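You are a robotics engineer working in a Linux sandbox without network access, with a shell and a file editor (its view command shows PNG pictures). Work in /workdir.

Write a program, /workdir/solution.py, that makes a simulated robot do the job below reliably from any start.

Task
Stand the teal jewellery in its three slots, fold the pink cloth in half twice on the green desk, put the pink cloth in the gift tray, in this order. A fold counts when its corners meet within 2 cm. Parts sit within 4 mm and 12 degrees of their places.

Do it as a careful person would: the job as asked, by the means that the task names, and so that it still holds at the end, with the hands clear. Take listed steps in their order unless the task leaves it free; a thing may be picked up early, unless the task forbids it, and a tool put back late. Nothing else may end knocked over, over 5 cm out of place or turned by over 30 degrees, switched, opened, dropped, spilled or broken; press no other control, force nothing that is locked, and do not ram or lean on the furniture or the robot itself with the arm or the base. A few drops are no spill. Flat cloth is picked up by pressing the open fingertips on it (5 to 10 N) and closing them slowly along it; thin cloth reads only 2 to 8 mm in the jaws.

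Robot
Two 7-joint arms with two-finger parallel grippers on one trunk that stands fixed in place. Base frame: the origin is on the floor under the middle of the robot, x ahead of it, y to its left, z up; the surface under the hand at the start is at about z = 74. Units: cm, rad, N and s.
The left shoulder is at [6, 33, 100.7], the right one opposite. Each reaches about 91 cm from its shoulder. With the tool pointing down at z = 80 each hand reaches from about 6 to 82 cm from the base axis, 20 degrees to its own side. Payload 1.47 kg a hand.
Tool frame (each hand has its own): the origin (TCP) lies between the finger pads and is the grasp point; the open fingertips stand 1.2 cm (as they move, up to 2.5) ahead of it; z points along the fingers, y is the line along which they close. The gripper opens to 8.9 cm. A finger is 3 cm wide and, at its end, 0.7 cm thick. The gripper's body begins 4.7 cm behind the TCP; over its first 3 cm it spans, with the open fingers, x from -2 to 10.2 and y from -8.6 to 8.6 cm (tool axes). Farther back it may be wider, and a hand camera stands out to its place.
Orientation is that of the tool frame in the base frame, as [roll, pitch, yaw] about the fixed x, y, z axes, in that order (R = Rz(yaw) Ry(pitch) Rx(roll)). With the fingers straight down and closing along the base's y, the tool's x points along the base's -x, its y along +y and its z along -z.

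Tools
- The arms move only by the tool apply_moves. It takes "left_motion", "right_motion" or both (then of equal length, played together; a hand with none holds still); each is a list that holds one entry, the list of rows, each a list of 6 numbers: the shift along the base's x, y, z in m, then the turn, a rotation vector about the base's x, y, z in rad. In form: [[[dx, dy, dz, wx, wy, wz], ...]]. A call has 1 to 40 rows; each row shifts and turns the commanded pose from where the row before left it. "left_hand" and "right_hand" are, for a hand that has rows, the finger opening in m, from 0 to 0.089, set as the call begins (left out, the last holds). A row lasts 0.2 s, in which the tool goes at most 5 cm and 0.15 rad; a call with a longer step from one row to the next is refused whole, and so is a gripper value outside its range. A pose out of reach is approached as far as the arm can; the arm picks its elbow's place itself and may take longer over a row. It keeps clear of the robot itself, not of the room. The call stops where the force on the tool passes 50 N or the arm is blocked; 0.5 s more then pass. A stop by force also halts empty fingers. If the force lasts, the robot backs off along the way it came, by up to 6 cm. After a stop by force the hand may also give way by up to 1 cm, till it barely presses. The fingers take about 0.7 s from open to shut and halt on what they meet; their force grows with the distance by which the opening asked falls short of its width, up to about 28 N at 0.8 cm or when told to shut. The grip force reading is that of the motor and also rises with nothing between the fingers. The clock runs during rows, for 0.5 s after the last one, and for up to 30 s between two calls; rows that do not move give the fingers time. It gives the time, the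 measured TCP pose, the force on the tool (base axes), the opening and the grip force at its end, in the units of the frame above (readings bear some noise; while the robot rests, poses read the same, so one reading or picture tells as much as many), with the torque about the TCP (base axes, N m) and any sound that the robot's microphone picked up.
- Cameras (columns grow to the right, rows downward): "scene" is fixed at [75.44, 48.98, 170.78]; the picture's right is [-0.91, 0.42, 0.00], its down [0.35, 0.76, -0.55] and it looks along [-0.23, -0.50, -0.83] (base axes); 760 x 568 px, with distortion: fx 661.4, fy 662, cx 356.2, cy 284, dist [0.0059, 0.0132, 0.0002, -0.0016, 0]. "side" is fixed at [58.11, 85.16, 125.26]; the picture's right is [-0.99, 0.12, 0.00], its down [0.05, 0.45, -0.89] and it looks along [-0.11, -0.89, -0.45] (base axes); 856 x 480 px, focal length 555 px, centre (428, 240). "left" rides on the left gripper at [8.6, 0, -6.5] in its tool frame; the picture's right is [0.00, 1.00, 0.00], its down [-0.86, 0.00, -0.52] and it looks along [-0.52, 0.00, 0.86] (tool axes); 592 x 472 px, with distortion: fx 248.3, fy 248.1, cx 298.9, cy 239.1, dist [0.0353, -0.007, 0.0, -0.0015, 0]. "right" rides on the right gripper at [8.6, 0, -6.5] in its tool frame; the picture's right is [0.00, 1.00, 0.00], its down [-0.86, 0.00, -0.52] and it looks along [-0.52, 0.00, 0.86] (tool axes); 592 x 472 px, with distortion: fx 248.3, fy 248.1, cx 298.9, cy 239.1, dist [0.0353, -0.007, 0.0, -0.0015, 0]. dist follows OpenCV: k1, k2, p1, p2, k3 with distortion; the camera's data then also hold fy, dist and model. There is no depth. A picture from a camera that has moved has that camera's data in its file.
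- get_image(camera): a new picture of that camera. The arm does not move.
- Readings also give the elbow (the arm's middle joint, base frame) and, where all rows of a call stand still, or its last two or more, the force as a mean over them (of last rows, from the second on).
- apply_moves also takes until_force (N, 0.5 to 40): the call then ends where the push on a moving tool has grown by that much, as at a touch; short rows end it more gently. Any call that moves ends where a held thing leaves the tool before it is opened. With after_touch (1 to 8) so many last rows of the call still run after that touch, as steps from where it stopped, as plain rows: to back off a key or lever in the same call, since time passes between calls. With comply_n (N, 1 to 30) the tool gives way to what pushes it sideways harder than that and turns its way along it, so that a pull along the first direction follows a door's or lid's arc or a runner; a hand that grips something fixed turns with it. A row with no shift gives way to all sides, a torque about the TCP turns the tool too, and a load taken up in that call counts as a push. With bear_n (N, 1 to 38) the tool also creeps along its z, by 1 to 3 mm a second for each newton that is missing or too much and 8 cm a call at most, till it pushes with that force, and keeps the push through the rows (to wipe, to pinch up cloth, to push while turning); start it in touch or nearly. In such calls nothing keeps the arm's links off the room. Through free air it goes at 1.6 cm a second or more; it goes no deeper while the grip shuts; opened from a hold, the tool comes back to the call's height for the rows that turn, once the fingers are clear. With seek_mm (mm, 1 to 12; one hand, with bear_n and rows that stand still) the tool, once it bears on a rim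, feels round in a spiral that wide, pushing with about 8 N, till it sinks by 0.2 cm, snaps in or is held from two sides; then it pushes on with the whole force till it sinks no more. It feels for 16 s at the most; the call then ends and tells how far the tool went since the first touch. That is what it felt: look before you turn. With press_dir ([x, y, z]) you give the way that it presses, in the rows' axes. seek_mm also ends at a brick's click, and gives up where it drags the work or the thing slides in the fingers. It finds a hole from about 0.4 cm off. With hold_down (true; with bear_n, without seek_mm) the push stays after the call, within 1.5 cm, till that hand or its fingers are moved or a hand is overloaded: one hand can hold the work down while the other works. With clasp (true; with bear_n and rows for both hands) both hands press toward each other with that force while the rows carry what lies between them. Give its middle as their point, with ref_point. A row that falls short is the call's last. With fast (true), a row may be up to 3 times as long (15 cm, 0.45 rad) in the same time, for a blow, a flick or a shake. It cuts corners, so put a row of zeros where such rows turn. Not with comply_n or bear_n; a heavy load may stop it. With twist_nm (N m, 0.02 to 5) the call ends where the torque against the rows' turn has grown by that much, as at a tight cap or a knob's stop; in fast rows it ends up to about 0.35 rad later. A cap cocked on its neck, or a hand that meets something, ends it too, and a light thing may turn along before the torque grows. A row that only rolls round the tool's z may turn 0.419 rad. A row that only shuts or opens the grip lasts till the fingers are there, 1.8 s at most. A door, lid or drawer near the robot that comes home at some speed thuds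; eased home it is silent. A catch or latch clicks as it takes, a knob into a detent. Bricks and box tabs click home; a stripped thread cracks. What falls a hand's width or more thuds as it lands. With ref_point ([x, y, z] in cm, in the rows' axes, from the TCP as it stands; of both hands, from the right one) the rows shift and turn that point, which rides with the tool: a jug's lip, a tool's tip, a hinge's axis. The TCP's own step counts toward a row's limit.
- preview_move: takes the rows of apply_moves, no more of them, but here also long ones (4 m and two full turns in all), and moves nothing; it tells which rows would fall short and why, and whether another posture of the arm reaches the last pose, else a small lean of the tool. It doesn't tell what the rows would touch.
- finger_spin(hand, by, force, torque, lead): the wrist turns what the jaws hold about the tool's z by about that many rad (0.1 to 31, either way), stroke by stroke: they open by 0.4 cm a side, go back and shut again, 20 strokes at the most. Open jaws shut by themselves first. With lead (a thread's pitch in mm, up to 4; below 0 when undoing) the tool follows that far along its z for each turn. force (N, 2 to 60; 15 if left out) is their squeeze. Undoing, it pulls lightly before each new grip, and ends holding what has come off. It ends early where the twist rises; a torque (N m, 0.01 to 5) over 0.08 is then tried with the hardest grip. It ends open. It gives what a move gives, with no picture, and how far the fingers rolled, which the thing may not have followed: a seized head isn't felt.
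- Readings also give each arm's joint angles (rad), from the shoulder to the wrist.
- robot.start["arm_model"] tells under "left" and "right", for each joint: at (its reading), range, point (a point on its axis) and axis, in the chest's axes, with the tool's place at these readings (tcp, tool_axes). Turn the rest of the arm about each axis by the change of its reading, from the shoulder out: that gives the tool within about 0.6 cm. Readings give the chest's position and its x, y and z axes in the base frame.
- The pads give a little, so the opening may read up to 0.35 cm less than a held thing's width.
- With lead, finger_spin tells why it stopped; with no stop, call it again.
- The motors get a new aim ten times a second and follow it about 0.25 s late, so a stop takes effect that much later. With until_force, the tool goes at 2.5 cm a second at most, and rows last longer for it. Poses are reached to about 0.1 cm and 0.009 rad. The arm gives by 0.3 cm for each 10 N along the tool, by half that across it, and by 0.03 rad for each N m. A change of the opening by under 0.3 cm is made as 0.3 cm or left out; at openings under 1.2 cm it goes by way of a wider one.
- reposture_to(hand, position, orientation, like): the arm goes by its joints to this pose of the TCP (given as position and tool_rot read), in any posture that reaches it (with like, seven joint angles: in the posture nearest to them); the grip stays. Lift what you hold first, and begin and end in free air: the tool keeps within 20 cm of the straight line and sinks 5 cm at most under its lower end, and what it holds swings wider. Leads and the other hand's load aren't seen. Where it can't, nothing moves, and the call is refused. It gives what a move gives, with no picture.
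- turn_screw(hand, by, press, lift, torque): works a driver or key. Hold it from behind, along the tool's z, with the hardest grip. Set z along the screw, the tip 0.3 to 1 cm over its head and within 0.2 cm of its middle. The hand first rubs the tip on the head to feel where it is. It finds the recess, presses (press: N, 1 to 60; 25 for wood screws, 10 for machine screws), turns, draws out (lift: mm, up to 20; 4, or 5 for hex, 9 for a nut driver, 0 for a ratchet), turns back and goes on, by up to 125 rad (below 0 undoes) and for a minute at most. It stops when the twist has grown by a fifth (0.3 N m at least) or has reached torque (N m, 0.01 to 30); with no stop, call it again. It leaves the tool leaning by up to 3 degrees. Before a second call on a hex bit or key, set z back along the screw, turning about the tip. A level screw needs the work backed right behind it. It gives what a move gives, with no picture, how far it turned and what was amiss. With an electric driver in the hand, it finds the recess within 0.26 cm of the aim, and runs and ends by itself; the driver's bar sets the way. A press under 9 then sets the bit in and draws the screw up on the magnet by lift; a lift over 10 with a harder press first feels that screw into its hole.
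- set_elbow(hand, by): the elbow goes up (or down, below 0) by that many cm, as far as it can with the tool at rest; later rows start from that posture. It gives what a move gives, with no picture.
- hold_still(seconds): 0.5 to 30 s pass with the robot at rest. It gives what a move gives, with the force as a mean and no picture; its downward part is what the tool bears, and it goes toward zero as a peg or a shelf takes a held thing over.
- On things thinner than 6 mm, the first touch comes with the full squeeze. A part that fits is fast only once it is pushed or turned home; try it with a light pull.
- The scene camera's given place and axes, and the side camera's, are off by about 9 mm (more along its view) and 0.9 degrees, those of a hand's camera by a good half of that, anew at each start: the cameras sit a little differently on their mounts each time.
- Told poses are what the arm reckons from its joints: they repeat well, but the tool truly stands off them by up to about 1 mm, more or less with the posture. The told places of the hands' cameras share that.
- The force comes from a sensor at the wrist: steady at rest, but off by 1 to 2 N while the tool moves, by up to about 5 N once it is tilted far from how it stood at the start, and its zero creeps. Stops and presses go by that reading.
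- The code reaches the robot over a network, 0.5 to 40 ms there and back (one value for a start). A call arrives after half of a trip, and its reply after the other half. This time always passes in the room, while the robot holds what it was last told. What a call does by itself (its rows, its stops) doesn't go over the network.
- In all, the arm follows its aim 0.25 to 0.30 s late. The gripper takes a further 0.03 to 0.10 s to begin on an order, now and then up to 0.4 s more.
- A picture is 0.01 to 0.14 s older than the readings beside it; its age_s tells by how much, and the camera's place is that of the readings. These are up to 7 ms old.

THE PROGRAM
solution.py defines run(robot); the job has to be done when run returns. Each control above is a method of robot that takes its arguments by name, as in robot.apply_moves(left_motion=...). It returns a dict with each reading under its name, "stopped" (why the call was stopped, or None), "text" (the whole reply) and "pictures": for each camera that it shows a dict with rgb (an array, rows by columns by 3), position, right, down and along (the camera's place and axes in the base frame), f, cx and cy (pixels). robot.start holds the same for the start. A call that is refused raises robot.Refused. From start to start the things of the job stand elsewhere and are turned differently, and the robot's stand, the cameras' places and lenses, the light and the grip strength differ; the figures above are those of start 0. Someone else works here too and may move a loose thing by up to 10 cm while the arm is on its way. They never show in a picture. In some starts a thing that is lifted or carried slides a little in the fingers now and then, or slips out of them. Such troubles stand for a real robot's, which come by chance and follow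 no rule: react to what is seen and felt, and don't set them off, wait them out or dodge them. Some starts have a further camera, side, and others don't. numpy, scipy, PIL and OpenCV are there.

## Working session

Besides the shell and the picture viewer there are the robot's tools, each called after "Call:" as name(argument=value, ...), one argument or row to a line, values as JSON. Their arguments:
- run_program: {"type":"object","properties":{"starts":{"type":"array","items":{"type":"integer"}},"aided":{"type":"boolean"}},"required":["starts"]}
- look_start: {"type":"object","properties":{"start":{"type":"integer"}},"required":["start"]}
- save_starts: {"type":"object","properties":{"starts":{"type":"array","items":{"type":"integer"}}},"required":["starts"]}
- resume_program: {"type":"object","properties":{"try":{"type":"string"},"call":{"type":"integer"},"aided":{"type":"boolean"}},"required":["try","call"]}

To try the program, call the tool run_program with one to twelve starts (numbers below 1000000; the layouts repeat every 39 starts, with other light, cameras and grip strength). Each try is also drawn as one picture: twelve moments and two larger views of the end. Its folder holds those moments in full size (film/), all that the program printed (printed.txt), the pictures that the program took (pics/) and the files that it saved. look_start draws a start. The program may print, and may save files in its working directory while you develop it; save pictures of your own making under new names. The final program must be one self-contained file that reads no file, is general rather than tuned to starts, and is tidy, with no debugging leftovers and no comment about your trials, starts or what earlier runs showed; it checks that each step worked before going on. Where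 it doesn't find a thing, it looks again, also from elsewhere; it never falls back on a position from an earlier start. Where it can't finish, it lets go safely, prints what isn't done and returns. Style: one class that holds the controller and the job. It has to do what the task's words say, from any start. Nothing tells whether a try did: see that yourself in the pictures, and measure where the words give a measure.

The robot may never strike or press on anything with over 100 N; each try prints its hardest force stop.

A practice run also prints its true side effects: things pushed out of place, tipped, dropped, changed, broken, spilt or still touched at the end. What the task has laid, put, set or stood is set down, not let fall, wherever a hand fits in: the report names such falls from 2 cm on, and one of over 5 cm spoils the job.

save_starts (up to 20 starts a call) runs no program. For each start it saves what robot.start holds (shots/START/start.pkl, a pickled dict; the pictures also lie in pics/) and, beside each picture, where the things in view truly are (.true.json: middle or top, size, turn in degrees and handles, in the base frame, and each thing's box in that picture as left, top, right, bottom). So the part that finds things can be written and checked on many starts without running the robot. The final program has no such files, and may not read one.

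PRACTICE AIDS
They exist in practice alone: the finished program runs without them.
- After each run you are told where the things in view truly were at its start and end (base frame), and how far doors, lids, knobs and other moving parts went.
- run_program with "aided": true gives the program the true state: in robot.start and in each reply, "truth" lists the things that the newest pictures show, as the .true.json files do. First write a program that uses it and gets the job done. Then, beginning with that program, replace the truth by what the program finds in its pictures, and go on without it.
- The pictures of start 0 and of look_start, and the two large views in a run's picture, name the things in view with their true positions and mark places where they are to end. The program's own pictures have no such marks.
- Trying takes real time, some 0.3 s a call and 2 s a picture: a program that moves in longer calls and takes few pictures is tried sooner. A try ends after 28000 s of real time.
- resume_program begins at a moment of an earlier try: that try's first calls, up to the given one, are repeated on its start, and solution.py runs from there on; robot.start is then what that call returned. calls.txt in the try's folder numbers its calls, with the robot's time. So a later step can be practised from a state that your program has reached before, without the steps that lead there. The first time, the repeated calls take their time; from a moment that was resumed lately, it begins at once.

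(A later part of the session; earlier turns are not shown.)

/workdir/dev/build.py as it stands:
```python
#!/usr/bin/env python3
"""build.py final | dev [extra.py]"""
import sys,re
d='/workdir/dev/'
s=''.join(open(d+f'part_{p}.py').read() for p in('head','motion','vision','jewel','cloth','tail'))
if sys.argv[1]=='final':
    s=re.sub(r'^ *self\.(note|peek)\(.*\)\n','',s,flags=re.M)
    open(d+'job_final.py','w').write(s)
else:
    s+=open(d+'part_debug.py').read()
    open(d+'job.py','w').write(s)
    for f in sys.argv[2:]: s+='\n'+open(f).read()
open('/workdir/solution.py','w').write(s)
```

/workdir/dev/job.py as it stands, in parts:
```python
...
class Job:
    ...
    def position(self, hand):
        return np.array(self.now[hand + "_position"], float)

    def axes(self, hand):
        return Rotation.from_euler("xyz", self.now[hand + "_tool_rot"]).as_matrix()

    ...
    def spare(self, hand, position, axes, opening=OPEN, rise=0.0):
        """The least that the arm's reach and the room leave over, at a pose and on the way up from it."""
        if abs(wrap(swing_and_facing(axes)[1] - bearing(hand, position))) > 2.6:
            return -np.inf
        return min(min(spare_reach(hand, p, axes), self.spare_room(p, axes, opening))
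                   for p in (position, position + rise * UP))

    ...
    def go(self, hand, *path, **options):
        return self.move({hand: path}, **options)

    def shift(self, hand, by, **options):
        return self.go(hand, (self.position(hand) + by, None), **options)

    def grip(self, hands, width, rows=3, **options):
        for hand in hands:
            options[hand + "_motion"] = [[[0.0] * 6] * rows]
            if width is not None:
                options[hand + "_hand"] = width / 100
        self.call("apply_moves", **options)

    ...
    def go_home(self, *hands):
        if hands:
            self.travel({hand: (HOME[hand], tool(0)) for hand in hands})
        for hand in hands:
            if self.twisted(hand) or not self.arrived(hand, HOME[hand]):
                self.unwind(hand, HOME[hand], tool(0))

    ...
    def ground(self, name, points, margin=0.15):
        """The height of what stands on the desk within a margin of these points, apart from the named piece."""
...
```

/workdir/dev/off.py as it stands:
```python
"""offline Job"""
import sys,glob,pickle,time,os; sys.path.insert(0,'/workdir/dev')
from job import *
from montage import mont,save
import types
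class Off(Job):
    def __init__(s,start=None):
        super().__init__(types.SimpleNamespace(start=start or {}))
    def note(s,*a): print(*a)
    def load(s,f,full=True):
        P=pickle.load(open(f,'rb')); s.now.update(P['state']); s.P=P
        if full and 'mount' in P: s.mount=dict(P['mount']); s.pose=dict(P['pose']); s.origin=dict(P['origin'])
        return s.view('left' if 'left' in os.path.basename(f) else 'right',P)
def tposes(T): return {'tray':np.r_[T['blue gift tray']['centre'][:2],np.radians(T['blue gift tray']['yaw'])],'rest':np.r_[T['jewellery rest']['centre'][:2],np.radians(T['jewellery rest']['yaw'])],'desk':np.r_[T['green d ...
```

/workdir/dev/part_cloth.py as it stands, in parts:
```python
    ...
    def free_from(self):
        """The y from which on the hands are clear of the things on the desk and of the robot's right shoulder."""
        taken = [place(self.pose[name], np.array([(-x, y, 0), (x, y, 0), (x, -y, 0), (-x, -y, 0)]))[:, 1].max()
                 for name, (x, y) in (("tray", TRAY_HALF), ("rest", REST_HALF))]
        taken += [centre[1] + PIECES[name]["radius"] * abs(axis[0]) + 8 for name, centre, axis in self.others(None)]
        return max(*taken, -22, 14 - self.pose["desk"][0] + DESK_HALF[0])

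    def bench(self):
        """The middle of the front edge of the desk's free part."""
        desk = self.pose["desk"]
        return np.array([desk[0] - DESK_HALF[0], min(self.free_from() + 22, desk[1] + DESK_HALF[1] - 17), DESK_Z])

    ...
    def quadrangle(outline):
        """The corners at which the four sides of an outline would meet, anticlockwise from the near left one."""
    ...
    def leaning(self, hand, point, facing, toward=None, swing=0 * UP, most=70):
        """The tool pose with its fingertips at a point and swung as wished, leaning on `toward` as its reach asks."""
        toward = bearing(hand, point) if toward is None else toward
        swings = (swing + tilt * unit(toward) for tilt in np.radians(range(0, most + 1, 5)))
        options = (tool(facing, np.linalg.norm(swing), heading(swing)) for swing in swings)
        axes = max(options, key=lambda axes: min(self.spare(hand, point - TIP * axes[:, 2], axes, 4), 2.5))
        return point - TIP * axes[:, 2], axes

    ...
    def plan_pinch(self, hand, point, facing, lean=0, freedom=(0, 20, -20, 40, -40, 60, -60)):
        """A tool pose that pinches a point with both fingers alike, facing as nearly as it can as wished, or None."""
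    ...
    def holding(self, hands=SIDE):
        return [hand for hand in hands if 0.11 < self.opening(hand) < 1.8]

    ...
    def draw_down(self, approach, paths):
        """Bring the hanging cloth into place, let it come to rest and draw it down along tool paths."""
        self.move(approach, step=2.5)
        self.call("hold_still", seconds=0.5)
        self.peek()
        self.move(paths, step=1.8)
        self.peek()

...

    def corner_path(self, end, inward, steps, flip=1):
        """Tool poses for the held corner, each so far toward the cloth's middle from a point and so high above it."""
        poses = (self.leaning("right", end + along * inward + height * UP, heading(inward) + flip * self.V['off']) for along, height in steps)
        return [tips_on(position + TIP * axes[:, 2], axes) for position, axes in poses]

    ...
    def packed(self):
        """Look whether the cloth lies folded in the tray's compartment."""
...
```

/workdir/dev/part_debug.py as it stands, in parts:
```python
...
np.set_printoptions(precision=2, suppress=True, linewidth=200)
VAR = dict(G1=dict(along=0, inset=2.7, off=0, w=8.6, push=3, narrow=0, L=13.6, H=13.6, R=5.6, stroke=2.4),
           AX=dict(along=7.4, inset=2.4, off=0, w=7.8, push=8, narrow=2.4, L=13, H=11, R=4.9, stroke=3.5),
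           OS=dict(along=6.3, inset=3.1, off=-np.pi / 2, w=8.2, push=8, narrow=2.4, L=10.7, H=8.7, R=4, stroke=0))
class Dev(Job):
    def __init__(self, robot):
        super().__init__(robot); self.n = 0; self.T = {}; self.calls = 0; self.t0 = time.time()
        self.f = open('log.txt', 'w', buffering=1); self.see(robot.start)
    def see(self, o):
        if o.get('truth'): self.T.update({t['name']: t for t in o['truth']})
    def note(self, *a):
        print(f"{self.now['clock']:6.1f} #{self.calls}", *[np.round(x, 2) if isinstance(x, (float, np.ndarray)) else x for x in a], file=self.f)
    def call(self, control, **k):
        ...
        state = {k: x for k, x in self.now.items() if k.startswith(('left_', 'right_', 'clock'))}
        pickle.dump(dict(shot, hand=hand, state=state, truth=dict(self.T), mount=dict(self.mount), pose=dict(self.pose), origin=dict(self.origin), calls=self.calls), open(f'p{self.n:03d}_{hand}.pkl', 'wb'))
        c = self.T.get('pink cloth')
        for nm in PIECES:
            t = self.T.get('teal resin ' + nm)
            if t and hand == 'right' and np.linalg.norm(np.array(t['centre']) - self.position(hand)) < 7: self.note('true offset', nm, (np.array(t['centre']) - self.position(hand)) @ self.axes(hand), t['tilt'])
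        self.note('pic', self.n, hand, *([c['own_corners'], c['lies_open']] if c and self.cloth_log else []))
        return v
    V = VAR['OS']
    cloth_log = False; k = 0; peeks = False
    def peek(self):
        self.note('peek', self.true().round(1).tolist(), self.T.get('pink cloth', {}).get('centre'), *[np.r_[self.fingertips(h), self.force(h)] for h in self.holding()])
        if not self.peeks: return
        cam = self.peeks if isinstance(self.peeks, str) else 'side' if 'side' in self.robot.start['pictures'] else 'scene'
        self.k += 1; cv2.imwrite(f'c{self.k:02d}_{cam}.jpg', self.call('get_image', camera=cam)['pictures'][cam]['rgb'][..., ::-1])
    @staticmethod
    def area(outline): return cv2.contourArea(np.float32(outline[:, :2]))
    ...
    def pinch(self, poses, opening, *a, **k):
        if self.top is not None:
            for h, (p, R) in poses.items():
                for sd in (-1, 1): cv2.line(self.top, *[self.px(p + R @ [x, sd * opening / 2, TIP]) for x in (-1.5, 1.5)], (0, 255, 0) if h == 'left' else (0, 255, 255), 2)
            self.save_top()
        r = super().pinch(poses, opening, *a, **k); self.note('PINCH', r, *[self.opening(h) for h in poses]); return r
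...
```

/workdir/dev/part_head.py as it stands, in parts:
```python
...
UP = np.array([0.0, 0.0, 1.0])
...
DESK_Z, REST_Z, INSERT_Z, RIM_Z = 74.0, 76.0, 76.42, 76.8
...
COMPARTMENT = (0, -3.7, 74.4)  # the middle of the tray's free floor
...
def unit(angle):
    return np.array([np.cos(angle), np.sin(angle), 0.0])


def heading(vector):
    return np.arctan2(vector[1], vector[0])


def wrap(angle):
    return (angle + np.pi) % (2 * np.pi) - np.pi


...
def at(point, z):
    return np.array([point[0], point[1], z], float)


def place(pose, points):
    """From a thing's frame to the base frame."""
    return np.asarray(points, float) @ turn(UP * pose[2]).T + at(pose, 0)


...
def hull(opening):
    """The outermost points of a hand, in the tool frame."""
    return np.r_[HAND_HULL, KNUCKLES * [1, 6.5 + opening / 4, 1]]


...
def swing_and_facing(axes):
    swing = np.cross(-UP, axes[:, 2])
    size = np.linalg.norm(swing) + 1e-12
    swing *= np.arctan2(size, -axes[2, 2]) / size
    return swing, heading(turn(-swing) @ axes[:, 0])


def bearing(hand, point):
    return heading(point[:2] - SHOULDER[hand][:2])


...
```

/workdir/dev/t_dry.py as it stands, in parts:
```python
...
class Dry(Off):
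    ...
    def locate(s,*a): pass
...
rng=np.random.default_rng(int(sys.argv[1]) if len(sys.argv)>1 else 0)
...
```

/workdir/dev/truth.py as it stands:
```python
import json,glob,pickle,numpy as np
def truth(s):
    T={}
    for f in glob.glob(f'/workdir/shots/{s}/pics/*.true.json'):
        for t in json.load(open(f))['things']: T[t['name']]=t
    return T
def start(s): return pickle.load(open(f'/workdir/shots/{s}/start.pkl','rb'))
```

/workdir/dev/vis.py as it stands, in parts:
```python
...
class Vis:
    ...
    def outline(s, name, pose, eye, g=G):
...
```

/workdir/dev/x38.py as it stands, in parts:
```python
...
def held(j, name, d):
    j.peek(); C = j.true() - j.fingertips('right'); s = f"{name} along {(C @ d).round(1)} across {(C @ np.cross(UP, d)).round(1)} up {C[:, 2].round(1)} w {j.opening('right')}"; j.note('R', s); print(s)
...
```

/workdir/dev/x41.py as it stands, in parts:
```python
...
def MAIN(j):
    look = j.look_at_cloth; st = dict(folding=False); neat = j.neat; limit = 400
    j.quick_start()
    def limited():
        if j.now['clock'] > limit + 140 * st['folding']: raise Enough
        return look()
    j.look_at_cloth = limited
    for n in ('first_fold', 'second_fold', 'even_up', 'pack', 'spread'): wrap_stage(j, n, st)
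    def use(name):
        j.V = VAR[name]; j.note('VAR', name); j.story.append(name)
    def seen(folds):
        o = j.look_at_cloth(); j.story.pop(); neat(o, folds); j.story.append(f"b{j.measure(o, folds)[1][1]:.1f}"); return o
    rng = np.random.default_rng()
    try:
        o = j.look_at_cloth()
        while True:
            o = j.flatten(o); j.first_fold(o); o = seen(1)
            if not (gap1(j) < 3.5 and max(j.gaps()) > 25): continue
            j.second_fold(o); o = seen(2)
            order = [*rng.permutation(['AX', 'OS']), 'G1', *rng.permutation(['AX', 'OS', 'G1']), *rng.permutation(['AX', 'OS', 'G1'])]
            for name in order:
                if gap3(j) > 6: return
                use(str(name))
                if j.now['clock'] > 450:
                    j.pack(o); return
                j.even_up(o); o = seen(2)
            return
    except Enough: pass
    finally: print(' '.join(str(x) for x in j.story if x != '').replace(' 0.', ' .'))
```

```bash
cd /workdir; sed -n 242,314p dev/part_cloth.py | grep -n "def \|\"\"\"" | cut -c1-160; grep -n "def \|\"\"\"" dev/part_motion.py | cut -c1-170; sed -n 10,56p dev/part_head.py | cut -c1-200
```

```text
9:    def pair_score(self, outline, left, right, held):
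10:        """How likely two tips are the ends of one hem; the two that were held last are put behind others."""
18:    def choose_pair(self, outline, held, inset):
19:        """The tool poses within the two tips that are most likely the ends of one hem, or None."""
27:    def choose_spot(self, outline):
28:        """The tool pose for the tip that juts out farthest, or else for any spot within the outline."""
40:    def lay_out(self, grips, path, end):
41:        """Draw the hanging cloth along a path, then down to `end`, and smooth it out there."""
58:    def spread_by_one(self, hand):
59:        """Let the cloth hang from one hand and lay it out across the free part of the desk."""
70:    def spread_by_two(self, middle, length):
71:        """Lift the cloth in both hands, pull it taut between them and lay it out; `length` of it hangs below them.
3:    def call(self, control, **arguments):
8:    def position(self, hand):
11:    def axes(self, hand):
14:    def opening(self, hand):
17:    def force(self, hand):
20:    def spare_room(self, position, axes, opening):
21:        """How far the hand stays from the wall behind the desk and from the sill that stands out of it."""
28:    def spare(self, hand, position, axes, opening=OPEN, rise=0.0):
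29:        """The least that the arm's reach and the room leave over, at a pose and on the way up from it."""
35:    def waypoints(self, hand, path):
36:        """A path as rows of position, swing and facing, turning so that the wrist stays within its range."""
49:    def rows(self, paths, step, width):
50:        """Rows of equal number for the hands, bent where they would come too near the wall or the end of reach."""
77:    def move(self, paths, step=4.5, width=None, **options):
78:        """Move hands along paths of (position, axes or None); true if nothing stopped them."""
90:    def go(self, hand, *path, **options):
93:    def shift(self, hand, by, **options):
96:    def grip(self, hands, width, rows=3, **options):
103:    def arrived(self, hand, position, within=0.5):
106:    def travel(self, goals, height=None, **options):
107:        """Bring hands to (position, axes) by way of a safe height, or of the higher end."""
117:    def unwind(self, hand, position, axes):
118:        """Go by the joints to a pose in free air, in the posture with the elbow up and no twist in the arm."""
127:    def twisted(self, hand):
131:    def go_home(self, *hands):
138:    def viewpoint(self, hand, target, facing, distance):
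139:        """A pose whose fingers point at the target from that distance, as upright as reach and room allow."""
from scipy.ndimage import gaussian_filter1d, minimum_filter1d
from scipy.optimize import least_squares
from scipy.spatial.transform import Rotation

UP = np.array([0.0, 0.0, 1.0])
PATIENCE = 5400  # seconds after which the cloth is given up

# The robot.
SIDE = {"left": 1, "right": -1}
SHOULDER = {"left": np.array([6, 33, 100.7]), "right": np.array([6, -33, 100.7])}
HOME = {"left": np.array([34, 40, 104.0]), "right": np.array([34, -38, 104.0])}
OPEN = 8.9
WRIST = 24.7  # from the wrist to the TCP
TIP = 2.5  # from the TCP to the tips of nearly shut fingers
FINGER = 1.5  # half of a finger's width
HAND_HULL = np.array(
    [(11.3, y, z) for y in (-2, 2) for z in (-10.3, -6.3)]
    + [(-5.5, y, z) for y in (-3, 3) for z in (-13, -8)]
    + [(5.3 * np.cos(a), 5.3 * np.sin(a), z) for a in np.arange(8) * np.pi / 4 for z in (-10, -14, -18, -22)]
)
KNUCKLES = np.array([(x, y, z) for x in (-2, 2) for y in (-1, 1) for z in (-3.5, -7.7)])
MOUNT_SPREAD = np.array([0.35, 0.35, 0.7, 0.006, 0.006, 0.006])

# The things, each in its own frame but with heights above the floor.
DESK_Z, REST_Z, INSERT_Z, RIM_Z = 74.0, 76.0, 76.42, 76.8
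DESK_HALF, REST_HALF, TRAY_HALF = (25.0, 44.7), (10.5, 3.0), (10.3, 14.0)
SLOT_Y = 9.95
COMPARTMENT = (0, -3.7, 74.4)  # the middle of the tray's free floor
CLOTH = 29.2  # the side of the square cloth
FOLDED = CLOTH / np.array([(1, 1), (2, 1), (2, 2)])  # its width and depth after so many folds
PIECES = {
    "pendant": dict(radius=2.0, width=0.7, stand=(7.4, 0, 76.7), slot=7.38, slot_half=(1.98, 0.41)),
    "ring": dict(radius=1.3, width=1.0, stand=(2.1, 0, 76.5), slot=2.08, slot_half=(1.29, 0.56)),
    "bangle": dict(radius=3.8, width=2.0, stand=(-5.3, 0, 78.2), slot=-5.52, slot_half=(3.35, 1.06)),
}

# After so many folds: how far a side of a neat outline may fall short or run over, and how blunt a corner may be.
NEAT = ((1.2, 1.2, 1.3), (2.2, 1.6, 1.5), (3.2, 2.4, 2.6))

# Ways of the fingertips as they lay the cloth down: distances along the desk, each with its height.
FIRST_FOLD = ((26, 15.3), (17, 11.8), (12, 8.3), (4, 2), (0, 1.2))
SECOND_FOLD = ((-6, 15.5), (-4, 8), (3, 6), (11, 2.8), (18, 1.3))
LAYING = ((16, 22), (16, 16.5), (10.5, 9.3), (4, 3.2), (0, 0.4))

# Where the fingertips can take hold of a thing: its thickness there, then points with the tool's facing.
HOLDS = {
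    "rest": (6.0, [((x, 0, 74.4), flip) for x in (0, 3, -3, 5.5, -5.5) for flip in (0, np.pi)]),
```

```bash
cd /workdir; awk '/def plan_packing/,/def packed/' dev/old_cloth_103.py | cut -c1-190; sed -n 35,116p dev/part_motion.py; grep -n -A12 "^def tool\|^def tips_on\|^def tip_at\|^def swing_and" dev/part_head.py | grep -v "^--" | cut -c1-150 | grep -v "^[0-9]*-$" | head -40
```

```text
    def plan_packing(self):
        """The best tool path that lands the cloth beside the tray and draws it over the rim, and the way that it goes."""
        tray, plans = self.pose["tray"], []
        for way, across, trail in product(tray[2] + [0, np.pi], (np.pi / 2, -np.pi / 2), np.radians(self.V['trails'])):
            axes, frame = tool(way + across, trail, way + np.pi), (*place(tray, COMPARTMENT)[:2], way)
            path = [(place(frame, (gone, 0, COMPARTMENT[2] + height)) - TIP * axes[:, 2], axes)
                    for gone, height in self.V[self.V['pk']]]
            spare = min(self.spare("right", *pose, 2.3) for pose in path)
            landing = self.ground(None, place(frame, np.mgrid[-22:-11:2, -7:8:2, 0:1].reshape(3, -1).T))
            plans.append((min(spare, 1) - abs(trail - 0.4) - (landing > DESK_Z).any() + np.cos(way) / 10, path, way))
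        self.note("plan", max(p[0] for p in plans))
        return max(plans, key=lambda plan: plan[0])[1:]

    def pack(self, corners):
        """Lift the folded cloth by its last crease and draw it into the compartment; false if out of reach.

        Only the tip where the creases cross stands up to be taken, so the jaws work their way on from there.
        """
        V, ahead = self.V, heading(corners[2:].mean(0) - corners[:2].mean(0))
        poses = [self.plan_pinch("right", place((*corners[2, :2], ahead), (-V['gx'], along, DESK_Z)), ahead + np.pi / 2, 0, [0])
                 for along in V['gy']]
        if None in poses or self.ground(None, corners).max() > DESK_Z:
            return False
        self.go_home("left")
        self.locate("tray", "right")
        self.travel({"right": (poses[0][0] + 7 * UP, poses[0][1])}, width=V['pw'])
        for k, pose in enumerate(poses):
            if k:
                self.grip(["right"], V['pw'], rows=1)
            self.hover({"right": pose}, V['pu'], V['ph'])
            if k == len(poses) - 1: self.peek()
            self.grip(["right"], 0, rows=1)
            self.note("ridge", self.opening("right"))
            self.peek()
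        if self.holding(["right"]):
            here, body, (path, way) = self.position("right"), -unit(ahead), self.plan_packing()
            approach = [(here + 1 * body + 4 * UP, None), (here + 4 * body + 9 * UP, None), (at(here + 8 * body, DESK_Z + 26), None),
                        (at(path[0][0], DESK_Z + 26), path[0][1]), path[0]]
            self.draw_down({"right": approach}, {"right": path[1:]}, way, self.V['tb'])
        return True

    def packed(self):
    def waypoints(self, hand, path):
        """A path as rows of position, swing and facing, turning so that the wrist stays within its range."""
        position, (swing, facing) = self.position(hand), swing_and_facing(self.axes(hand))
        wound = bearing(hand, position) + SIDE[hand] * self.now[hand + "_joint angles"][6]
        keys = [np.r_[position, swing, wound + wrap(facing - wound)]]
        for position, axes in path:
            if axes is None:
                keys.append(np.r_[position, keys[-1][3:]])
            else:
                swing, facing = swing_and_facing(axes)
                straight = bearing(hand, position)
                keys.append(np.r_[position, swing, straight + wrap(facing - straight)])
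        return np.array(keys)

    def rows(self, paths, step, width):
        """Rows of equal number for the hands, bent where they would come too near the wall or the end of reach."""
        keys = {hand: self.waypoints(hand, path) for hand, path in paths.items()}
        rows = {hand: [] for hand in paths}
        for leg in range(len(next(iter(paths.values())))):
            count = max(max(np.linalg.norm(k[leg + 1, :3] - k[leg, :3]) / step,
                            np.linalg.norm(k[leg + 1, 3:] - k[leg, 3:]) / 0.13) for k in keys.values())
            count = max(int(np.ceil(count)), 1)
            while True:
                steps = {}
                for hand, k in keys.items():
                    line = np.linspace(k[leg], k[leg + 1], count + 1)
                    turns = Rotation.from_rotvec(line[:, 3:6]) * Rotation.from_rotvec(line[:, 6:] * UP)
                    first = 1 if leg == 0 else 0
                    points, axes = line[first:, :3], turns.as_matrix()[first:] * [1, -1, -1]
                    points[:, 0] += np.minimum(self.spare_room(points, axes, max(self.opening(hand), width)) - 0.7, 0)
                    outward = (points - SHOULDER[hand]) * [1, 1, 0]
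                    outward /= np.linalg.norm(outward, axis=1, keepdims=True)
                    points += 1.1 * np.minimum(spare_stretch(hand, points, axes), 0)[:, None] * outward
                    steps[hand] = np.c_[np.diff(line[:, :3], axis=0) / 100, (turns[1:] * turns[:-1].inv()).as_rotvec()]
                if all(np.linalg.norm(s.reshape(-1, 2, 3), axis=2).max(0) @ [0, 1] < 0.148
                       and np.linalg.norm(s[:, :3], axis=1).max() < 0.049 for s in steps.values()) or count > 200:
                    break
                count += 1
            for hand in rows:
                rows[hand] += steps[hand].tolist()
        return rows

    def move(self, paths, step=4.5, width=None, **options):
        """Move hands along paths of (position, axes or None); true if nothing stopped them."""
        rows = self.rows(paths, step, width or 0)
        for first in range(0, len(next(iter(rows.values()))), 40):
            arguments = dict(options)
            for hand in rows:
                arguments[hand + "_motion"] = [rows[hand][first:first + 40]]
                if width is not None:
                    arguments[hand + "_hand"] = width / 100
            if self.call("apply_moves", **arguments)["stopped"]:
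                return False
        return True

    def go(self, hand, *path, **options):
        return self.move({hand: path}, **options)

    def shift(self, hand, by, **options):
        return self.go(hand, (self.position(hand) + by, None), **options)

    def grip(self, hands, width, rows=3, **options):
        for hand in hands:
            options[hand + "_motion"] = [[[0.0] * 6] * rows]
            if width is not None:
                options[hand + "_hand"] = width / 100
        self.call("apply_moves", **options)

    def arrived(self, hand, position, within=0.5):
        return np.linalg.norm(self.position(hand) - position) < within

    def travel(self, goals, height=None, **options):
        """Bring hands to (position, axes) by way of a safe height, or of the higher end."""
        paths = {}
        for hand, (position, axes) in goals.items():
            here = self.position(hand)
            floor = max(here[2], position[2]) if height is None else height
            paths[hand] = [(at(here, max(here[2], min(floor, 90))), None),
                           (at(position, max(position[2], min(floor, 90))), axes), (position, axes)]
        self.move(paths, **options)
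        return all(self.arrived(hand, goal[0]) for hand, goal in goals.items())

120:def tool(facing, tilt=0.0, toward=None):
121-    """Tool axes with the camera on the side `facing` and the fingers swung by `tilt` in the direction `toward`."""
122-    swing = np.cross(unit(facing if toward is None else toward), UP) * tilt
123-    return turn(swing) @ turn(UP * facing) @ np.diag([1.0, -1, -1])
126:def tip_at(opening):
127-    """From the TCP to the fingertips, which swing back as they open."""
128-    return np.sqrt(5.5 ** 2 - (opening / 2 - 0.85) ** 2) - 3
131-def hull(opening):
132-    """The outermost points of a hand, in the tool frame."""
133-    return np.r_[HAND_HULL, KNUCKLES * [1, 6.5 + opening / 4, 1]]
136:def tips_on(point, axes):
137-    """The tool pose that has the lowest edge of the shut fingertips at a point."""
138-    return point - axes @ [np.clip(-7.5 * axes[2, 0], -FINGER, FINGER), 0, TIP], axes
141:def swing_and_facing(axes):
142-    swing = np.cross(-UP, axes[:, 2])
143-    size = np.linalg.norm(swing) + 1e-12
144-    swing *= np.arctan2(size, -axes[2, 2]) / size
145-    return swing, heading(turn(-swing) @ axes[:, 0])
148-def bearing(hand, point):
149-    return heading(point[:2] - SHOULDER[hand][:2])
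152-def spare_stretch(hand, position, axes):
153-    """How much farther the arm could stretch."""
```

```bash
cd /workdir; cp dev/part_cloth.py dev/old_cloth_125.py; python3 - <<'E'
import re
s=open('dev/part_cloth.py').read()
a=s.index('    def corner_path('); b=s.index('    def packed(')
new='''    def take_crease(self, outline):
        """Gather the middle of the folded cloth's last crease and lift it; true if it is held."""
        corners = self.quadrangle(outline)
        inward = unit(heading(corners[3] - corners[2]) + np.pi / 2)
        edge = outline[np.argmin(np.linalg.norm(outline - (corners[2] + corners[3]) / 2, axis=1))]
        pose = self.plan_pinch("right", edge + self.V['inset'] * inward, heading(inward) + self.V['off'], 0, (0, 10, -10))
        if pose is None:
            return False
        self.pinch({"right": pose}, self.V['w'], 8, narrow=2.4)
        self.peek()
        self.go("right", *((pose[0] + back * inward + height * UP, None) for back, height in ((4, 5), (8, 11), (9, 21))),
                step=2.5)
        return bool(self.holding(["right"]))

    def drawing(self, middle, way, facing):
        """The tool path that draws the cloth by its crease, from hanging to lying about a point."""
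        return [self.leaning("right", middle + (self.V['end'] - back) * unit(way) + height * UP, facing,
                             swing=-0.17 * unit(way)) for back, height in DRAWING]

    def lay_down(self, path):
        """Draw the hanging cloth along a path and let go of it."""
        (start, axes), *path = path
        self.draw_down({"right": [(at(self.position("right"), start[2] + 4), None), (start + 4 * UP, axes), (start, axes)]},
                       {"right": path})
        self.grip(["right"], self.V['open'])
        self.shift("right", 6 * UP, step=1.5)
        self.peek()

    def even_up(self, outline):
        self.go_home("left")
        if self.take_crease(outline):
            self.lay_down(self.drawing(at((self.bench()[0] + 14, self.free_from() + 16), DESK_Z), 0, np.pi + self.V['off']))

    def plan_packing(self):
        """The tool path that lands the hanging cloth beside the tray and draws it over the rim into the compartment."""
        middle, plans = place(self.pose["tray"], COMPARTMENT), []
        for way, flip in product(self.pose["tray"][2] + [0, np.pi], (0, np.pi)):
            facing = way + flip + self.V['off']
            path = self.drawing(middle, way, facing)
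            body = np.concatenate([position + hull(self.V['open']) @ axes.T for position, axes in path])
            room = min((body[:, 2] - self.ground(None, body, 2.5)).min(), *(self.spare("right", *pose, 5) for pose in path))
            strain = max(np.linalg.norm(np.cross(UP, swing_and_facing(axes)[0]) + 0.17 * unit(way)) for _, axes in path)
            landing = self.ground(None, place((*middle[:2], way), np.mgrid[-26:-11:2, -7:8:2, 0:1].reshape(3, -1).T))
            twist = abs(wrap(facing - bearing("right", middle)))
            plans.append((min(room, 1) - 2 * strain - (landing > DESK_Z).any() - twist / 20, path))
        self.note("plan", np.array([p[0] for p in plans]))
        return max(plans, key=lambda plan: plan[0])[1]

    def pack(self, outline):
        """Carry the folded cloth by its crease into the compartment; true if it lies there neatly."""
        self.go_home("left")
        self.locate("tray", "right")
        if not self.take_crease(outline):
            return False
        self.lay_down(self.plan_packing())
        return self.packed()

'''
open('dev/part_cloth.py','w').write(s[:a]+new+s[b:])
h=open('dev/part_head.py').read()
h=re.sub(r'LAYING = .*','DRAWING = ((27, 18), (23, 12.5), (18, 8.4), (13, 6), (8, 4.2), (3, 2.4), (0, 0.9))',h)
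open('dev/part_head.py','w').write(h)
d=open('dev/part_debug.py').read()
a=d.index('VAR = dict('); b=d.index('class Dev')
d=d[:a]+'''VAR = dict(P1=dict(inset=1.0, off=np.pi / 2, w=4.8, end=5.0, open=4.4),
           P2=dict(inset=2.0, off=np.pi / 2, w=6.4, end=3.6, open=5.6),
           CM=dict(inset=2.2, off=np.pi, w=6.0, end=5.6, open=6.0))
'''+d[b:].replace("VAR['OS']","VAR['P1']")
open('dev/part_debug.py','w').write(d)
x=open('dev/x41.py').read()
x=x.replace("[*rng.permutation(['AX', 'OS']), 'G1', *rng.permutation(['AX', 'OS', 'G1']), *rng.permutation(['AX', 'OS', 'G1'])]","[*rng.permutation(['P1', 'P2']), 'CM', *rng.permutation(['P1', 'P2', 'CM']), *rng.permutation(['P1', 'P2', 'CM'])]").replace("> 450","> 410").replace("limit = 400","limit = 340")
open('dev/x42.py','w').write(x)
E
grep -n "^from\|^import" dev/part_head.py; cat dev/t_dry.py
```

```text
6:from itertools import permutations, product
8:import cv2
9:import numpy as np
10:from scipy.ndimage import gaussian_filter1d, minimum_filter1d
11:from scipy.optimize import least_squares
12:from scipy.spatial.transform import Rotation
import os
from off import *
from truth import *
class Dry(Off):
    V=VAR[os.environ.get("VAR","OS")]
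    def note(s,*a):
        if a[0]=='SKIP': print(n,*a)
        if a[0]=='plan' and a[1].max()<0.75: print(n,a[0],a[1].round(1))
    def peek(s): pass
    def __init__(s,T,d):
        super().__init__(); s.pose=tposes(T); s.pose['tray'][:2]+=d; s.seated=list(PIECES); s.worst={}; s.stage=''; s.now['clock']=0
        for h in SIDE: s.set(h,HOME[h],tool(0)); s.now[h+'_gripper_width']=0.3; s.now[h+'_ft_force']=[0,0,0]
    def set(s,h,p,R):
        s.now[h+'_position']=p; s.now[h+'_tool_rot']=Rotation.from_matrix(R).as_euler('xyz')
        s.now[h+'_joint angles']=[0,0,0,2,0,1,SIDE[h]*wrap(swing_and_facing(R)[1]-bearing(h,p))]
    def call(s,control,**k):
        if control=='apply_moves':
            hs=[h for h in SIDE if h+'_motion' in k]
            for h in hs:
                if h+'_hand' in k: s.now[h+'_gripper_width']=max(k[h+'_hand']*100,0.3)
            for i in range(len(k[hs[0]+'_motion'][0])):
                for h in hs:
                    r=np.array(k[h+'_motion'][0][i]); p=s.position(h)+100*r[:3]; R=turn(r[3:])@s.axes(h); s.set(h,p,R)
                    B=p+np.r_[hull(s.opening(h)),[(x,0,z) for x in (3,6,9) for z in (-6.5,)]]@R.T; g=s.ground(None,B,1.0); c=(B[:,2]-g)[g>74.5]
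                    for key,val in (('clear',c.min() if len(c) else 9),('reach',spare_reach(h,p,R)),('apart',s.apart()-(1.5 if s.stage=='f2' else 4))):
                        s.worst[s.stage,key]=min(s.worst.get((s.stage,key),(9,)),(val,h[0],str(p.round()),str(R[:,2].round(1)),round(np.degrees(swing_and_facing(R)[1]))))
        return dict(stopped=None)
    def apart(s):
        P=[s.position(h)+np.r_[hull(s.opening(h)),[(x,0,-8) for x in (3,6,9)],[(0,y,-5.5) for y in (-4,0,4)]]@s.axes(h).T for h in SIDE]
        return np.linalg.norm(P[0][:,None]-P[1],axis=2).min()
    def picture(s,h): pass
    def press_evenly(s,poses,push): return s.press(poses,push)
    def cloth_outline(s,*a): return np.array([s.bench()])
    def relocate(s,name,goal,lift): s.pose[name]=goal
    def locate(s,*a): pass
def rect(c,w,d): return np.array([at(c,74)+[x*d/2,y*w/2,0] for x,y in((-1,1),(-1,-1),(1,-1),(1,1))])
rng=np.random.default_rng(int(sys.argv[1]) if len(sys.argv)>1 else 0)
for n in range(39):
    T=truth(n); d=np.zeros(2)
    if len(sys.argv)>1:
        for _ in range(99):
            d=unit(rng.uniform(0,7))[:2]*rng.uniform(4,10); j=Dry(T,d); Q=place(j.pose['tray'],np.array([(x,y,0) for x in(-10.3,10.3) for y in(-14,14)]))
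            if j.on_desk(Q,0).all() and gap_to_box(j.pose['tray'],TRAY_HALF,place(j.pose['rest'],[(x,0,0) for x in(-10,0,10)])).min()>3: break
    j=Dry(T,d)
    try: j.park_rest()
    except RuntimeError as e: print(n,e); continue
    b=j.bench(); out=[]
    taken=max(place(j.pose[name], np.array([(-x, y, 0), (x, y, 0), (x, -y, 0), (-x, -y, 0)]))[:, 1].max() for name, (x, y) in (("tray", TRAY_HALF), ("rest", REST_HALF)))
    ye=max(j.free_from() + 27, min(j.pose['desk'][1]+44.7 - 8, 18))+1; S=rect([b[0]+17,ye-7.3],14.6,29.2)
    K=rect([b[0]+13.5,j.free_from()+16],14.4,14.4); j.corners=j.quadrangle=lambda o:o; j.packed=lambda:1; j.spread=lambda o:out.append('F1 NONE')
    tk=j.take_corner; j.take_corner=lambda *a: tk(*a) or out.append("take NONE")
    for st,f in (('f1',lambda:j.first_fold(rect(b+[17,0,0],29.2,29.2))),('f2',lambda:j.second_fold(S)),('ev',lambda:j.even_up(K)),('pk',lambda:j.pack(K))):
        j.stage='l'+st
        j.look_at_cloth()
        j.stage=st
        f()
    out+=[f'{k[0]} {k[1]} {v[0]:.1f} {v[1:]}' for k,v in j.worst.items() if k[0] and v[0]<(1 if k[1]=='clear' else -0.2)]
    if out: print(n,b[:2].round(),f'room {b[1]-taken:.0f}',out)
```

```bash
cd /workdir; sed -i 's/take_corner/take_crease/g; s/"OS"/"P1"/' dev/t_dry.py; python3 dev/build.py dev dev/x42.py 2>&1 | tail -2; cd dev; for v in P1 CM; do echo == $v; VAR=$v timeout 100 python3 t_dry.py 2>&1 | cut -c1-200 | tail -22 & done; wait
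```

```text
== P1
== CM
0 plan [-inf -0.  -0.6 -inf]
1 plan [-1.1 -inf -inf -0. ]
4 plan [-inf -0.  -1.5 -inf]
5 plan [0.1 0.  0.6 0.6]
6 plan [-3.2 -inf -0.5 -0.4]
7 plan [-inf -0.  -1.3 -inf]
8 plan [-0.1 -0.   0.1 -inf]
9 [50. 21.] room 22 ['take NONE', 'take NONE', "f2 clear 0.4 ('r', '[68. 10. 77.]', '[-0.   0.5 -0.8]', -102)"]
11 plan [-0.8 -inf -inf -0. ]
12 plan [-inf  0.6 -3.  -inf]
13 [50. 10.] room 22 ["f1 apart -2.0 ('l', '[78. -5. 91.]', '[ 0.3 -0.6 -0.8]', 0)"]
22 plan [-0.4 -0.4  0.2  0.2]
22 [50. 13.] room 28 ["f1 apart -2.0 ('l', '[78. -5. 91.]', '[ 0.3 -0.6 -0.8]', 0)"]
24 plan [-inf -0.  -1.5 -inf]
25 plan [ 0.6  0.5 -0.1 -0.1]
29 plan [-0.9 -inf -inf -0. ]
31 plan [-inf -0.  -0.7 -inf]
35 plan [-inf -0.7 -3.5 -inf]
0 plan [-0.1 -0.1 -0.8 -0.8]
1 plan [-1.2 -1.2 -0.1 -0.1]
4 plan [-0.1 -0.1 -1.8 -1.8]
5 plan [-inf  0.1  0.6 -inf]
6 plan [-4.5 -4.4 -0.4 -1.1]
7 plan [-0.1 -0.1 -1.3 -1.4]
8 plan [-0.  -inf  0.  -0.3]
9 [50. 21.] room 22 ['take NONE', 'take NONE', "f2 clear 0.4 ('r', '[68. 10. 77.]', '[-0.   0.5 -0.8]', -102)"]
11 plan [-1.  -0.7 -0.1 -0.1]
13 [50. 10.] room 22 ["f1 apart -2.0 ('l', '[78. -5. 91.]', '[ 0.3 -0.6 -0.8]', 0)"]
22 plan [-inf -0.4  0.1 -inf]
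22 [50. 13.] room 28 ["f1 apart -2.0 ('l', '[78. -5. 91.]', '[ 0.3 -0.6 -0.8]', 0)"]
24 plan [-0.1 -0.1 -2.  -2. ]
25 plan [-inf -0.1 -0.  -inf]
29 plan [-1.3 -1.4 -0.1 -0.1]
31 plan [-0.1 -0.1 -1.  -1. ]
35 plan [-0.8 -0.8 -3.4 -3.4]
```

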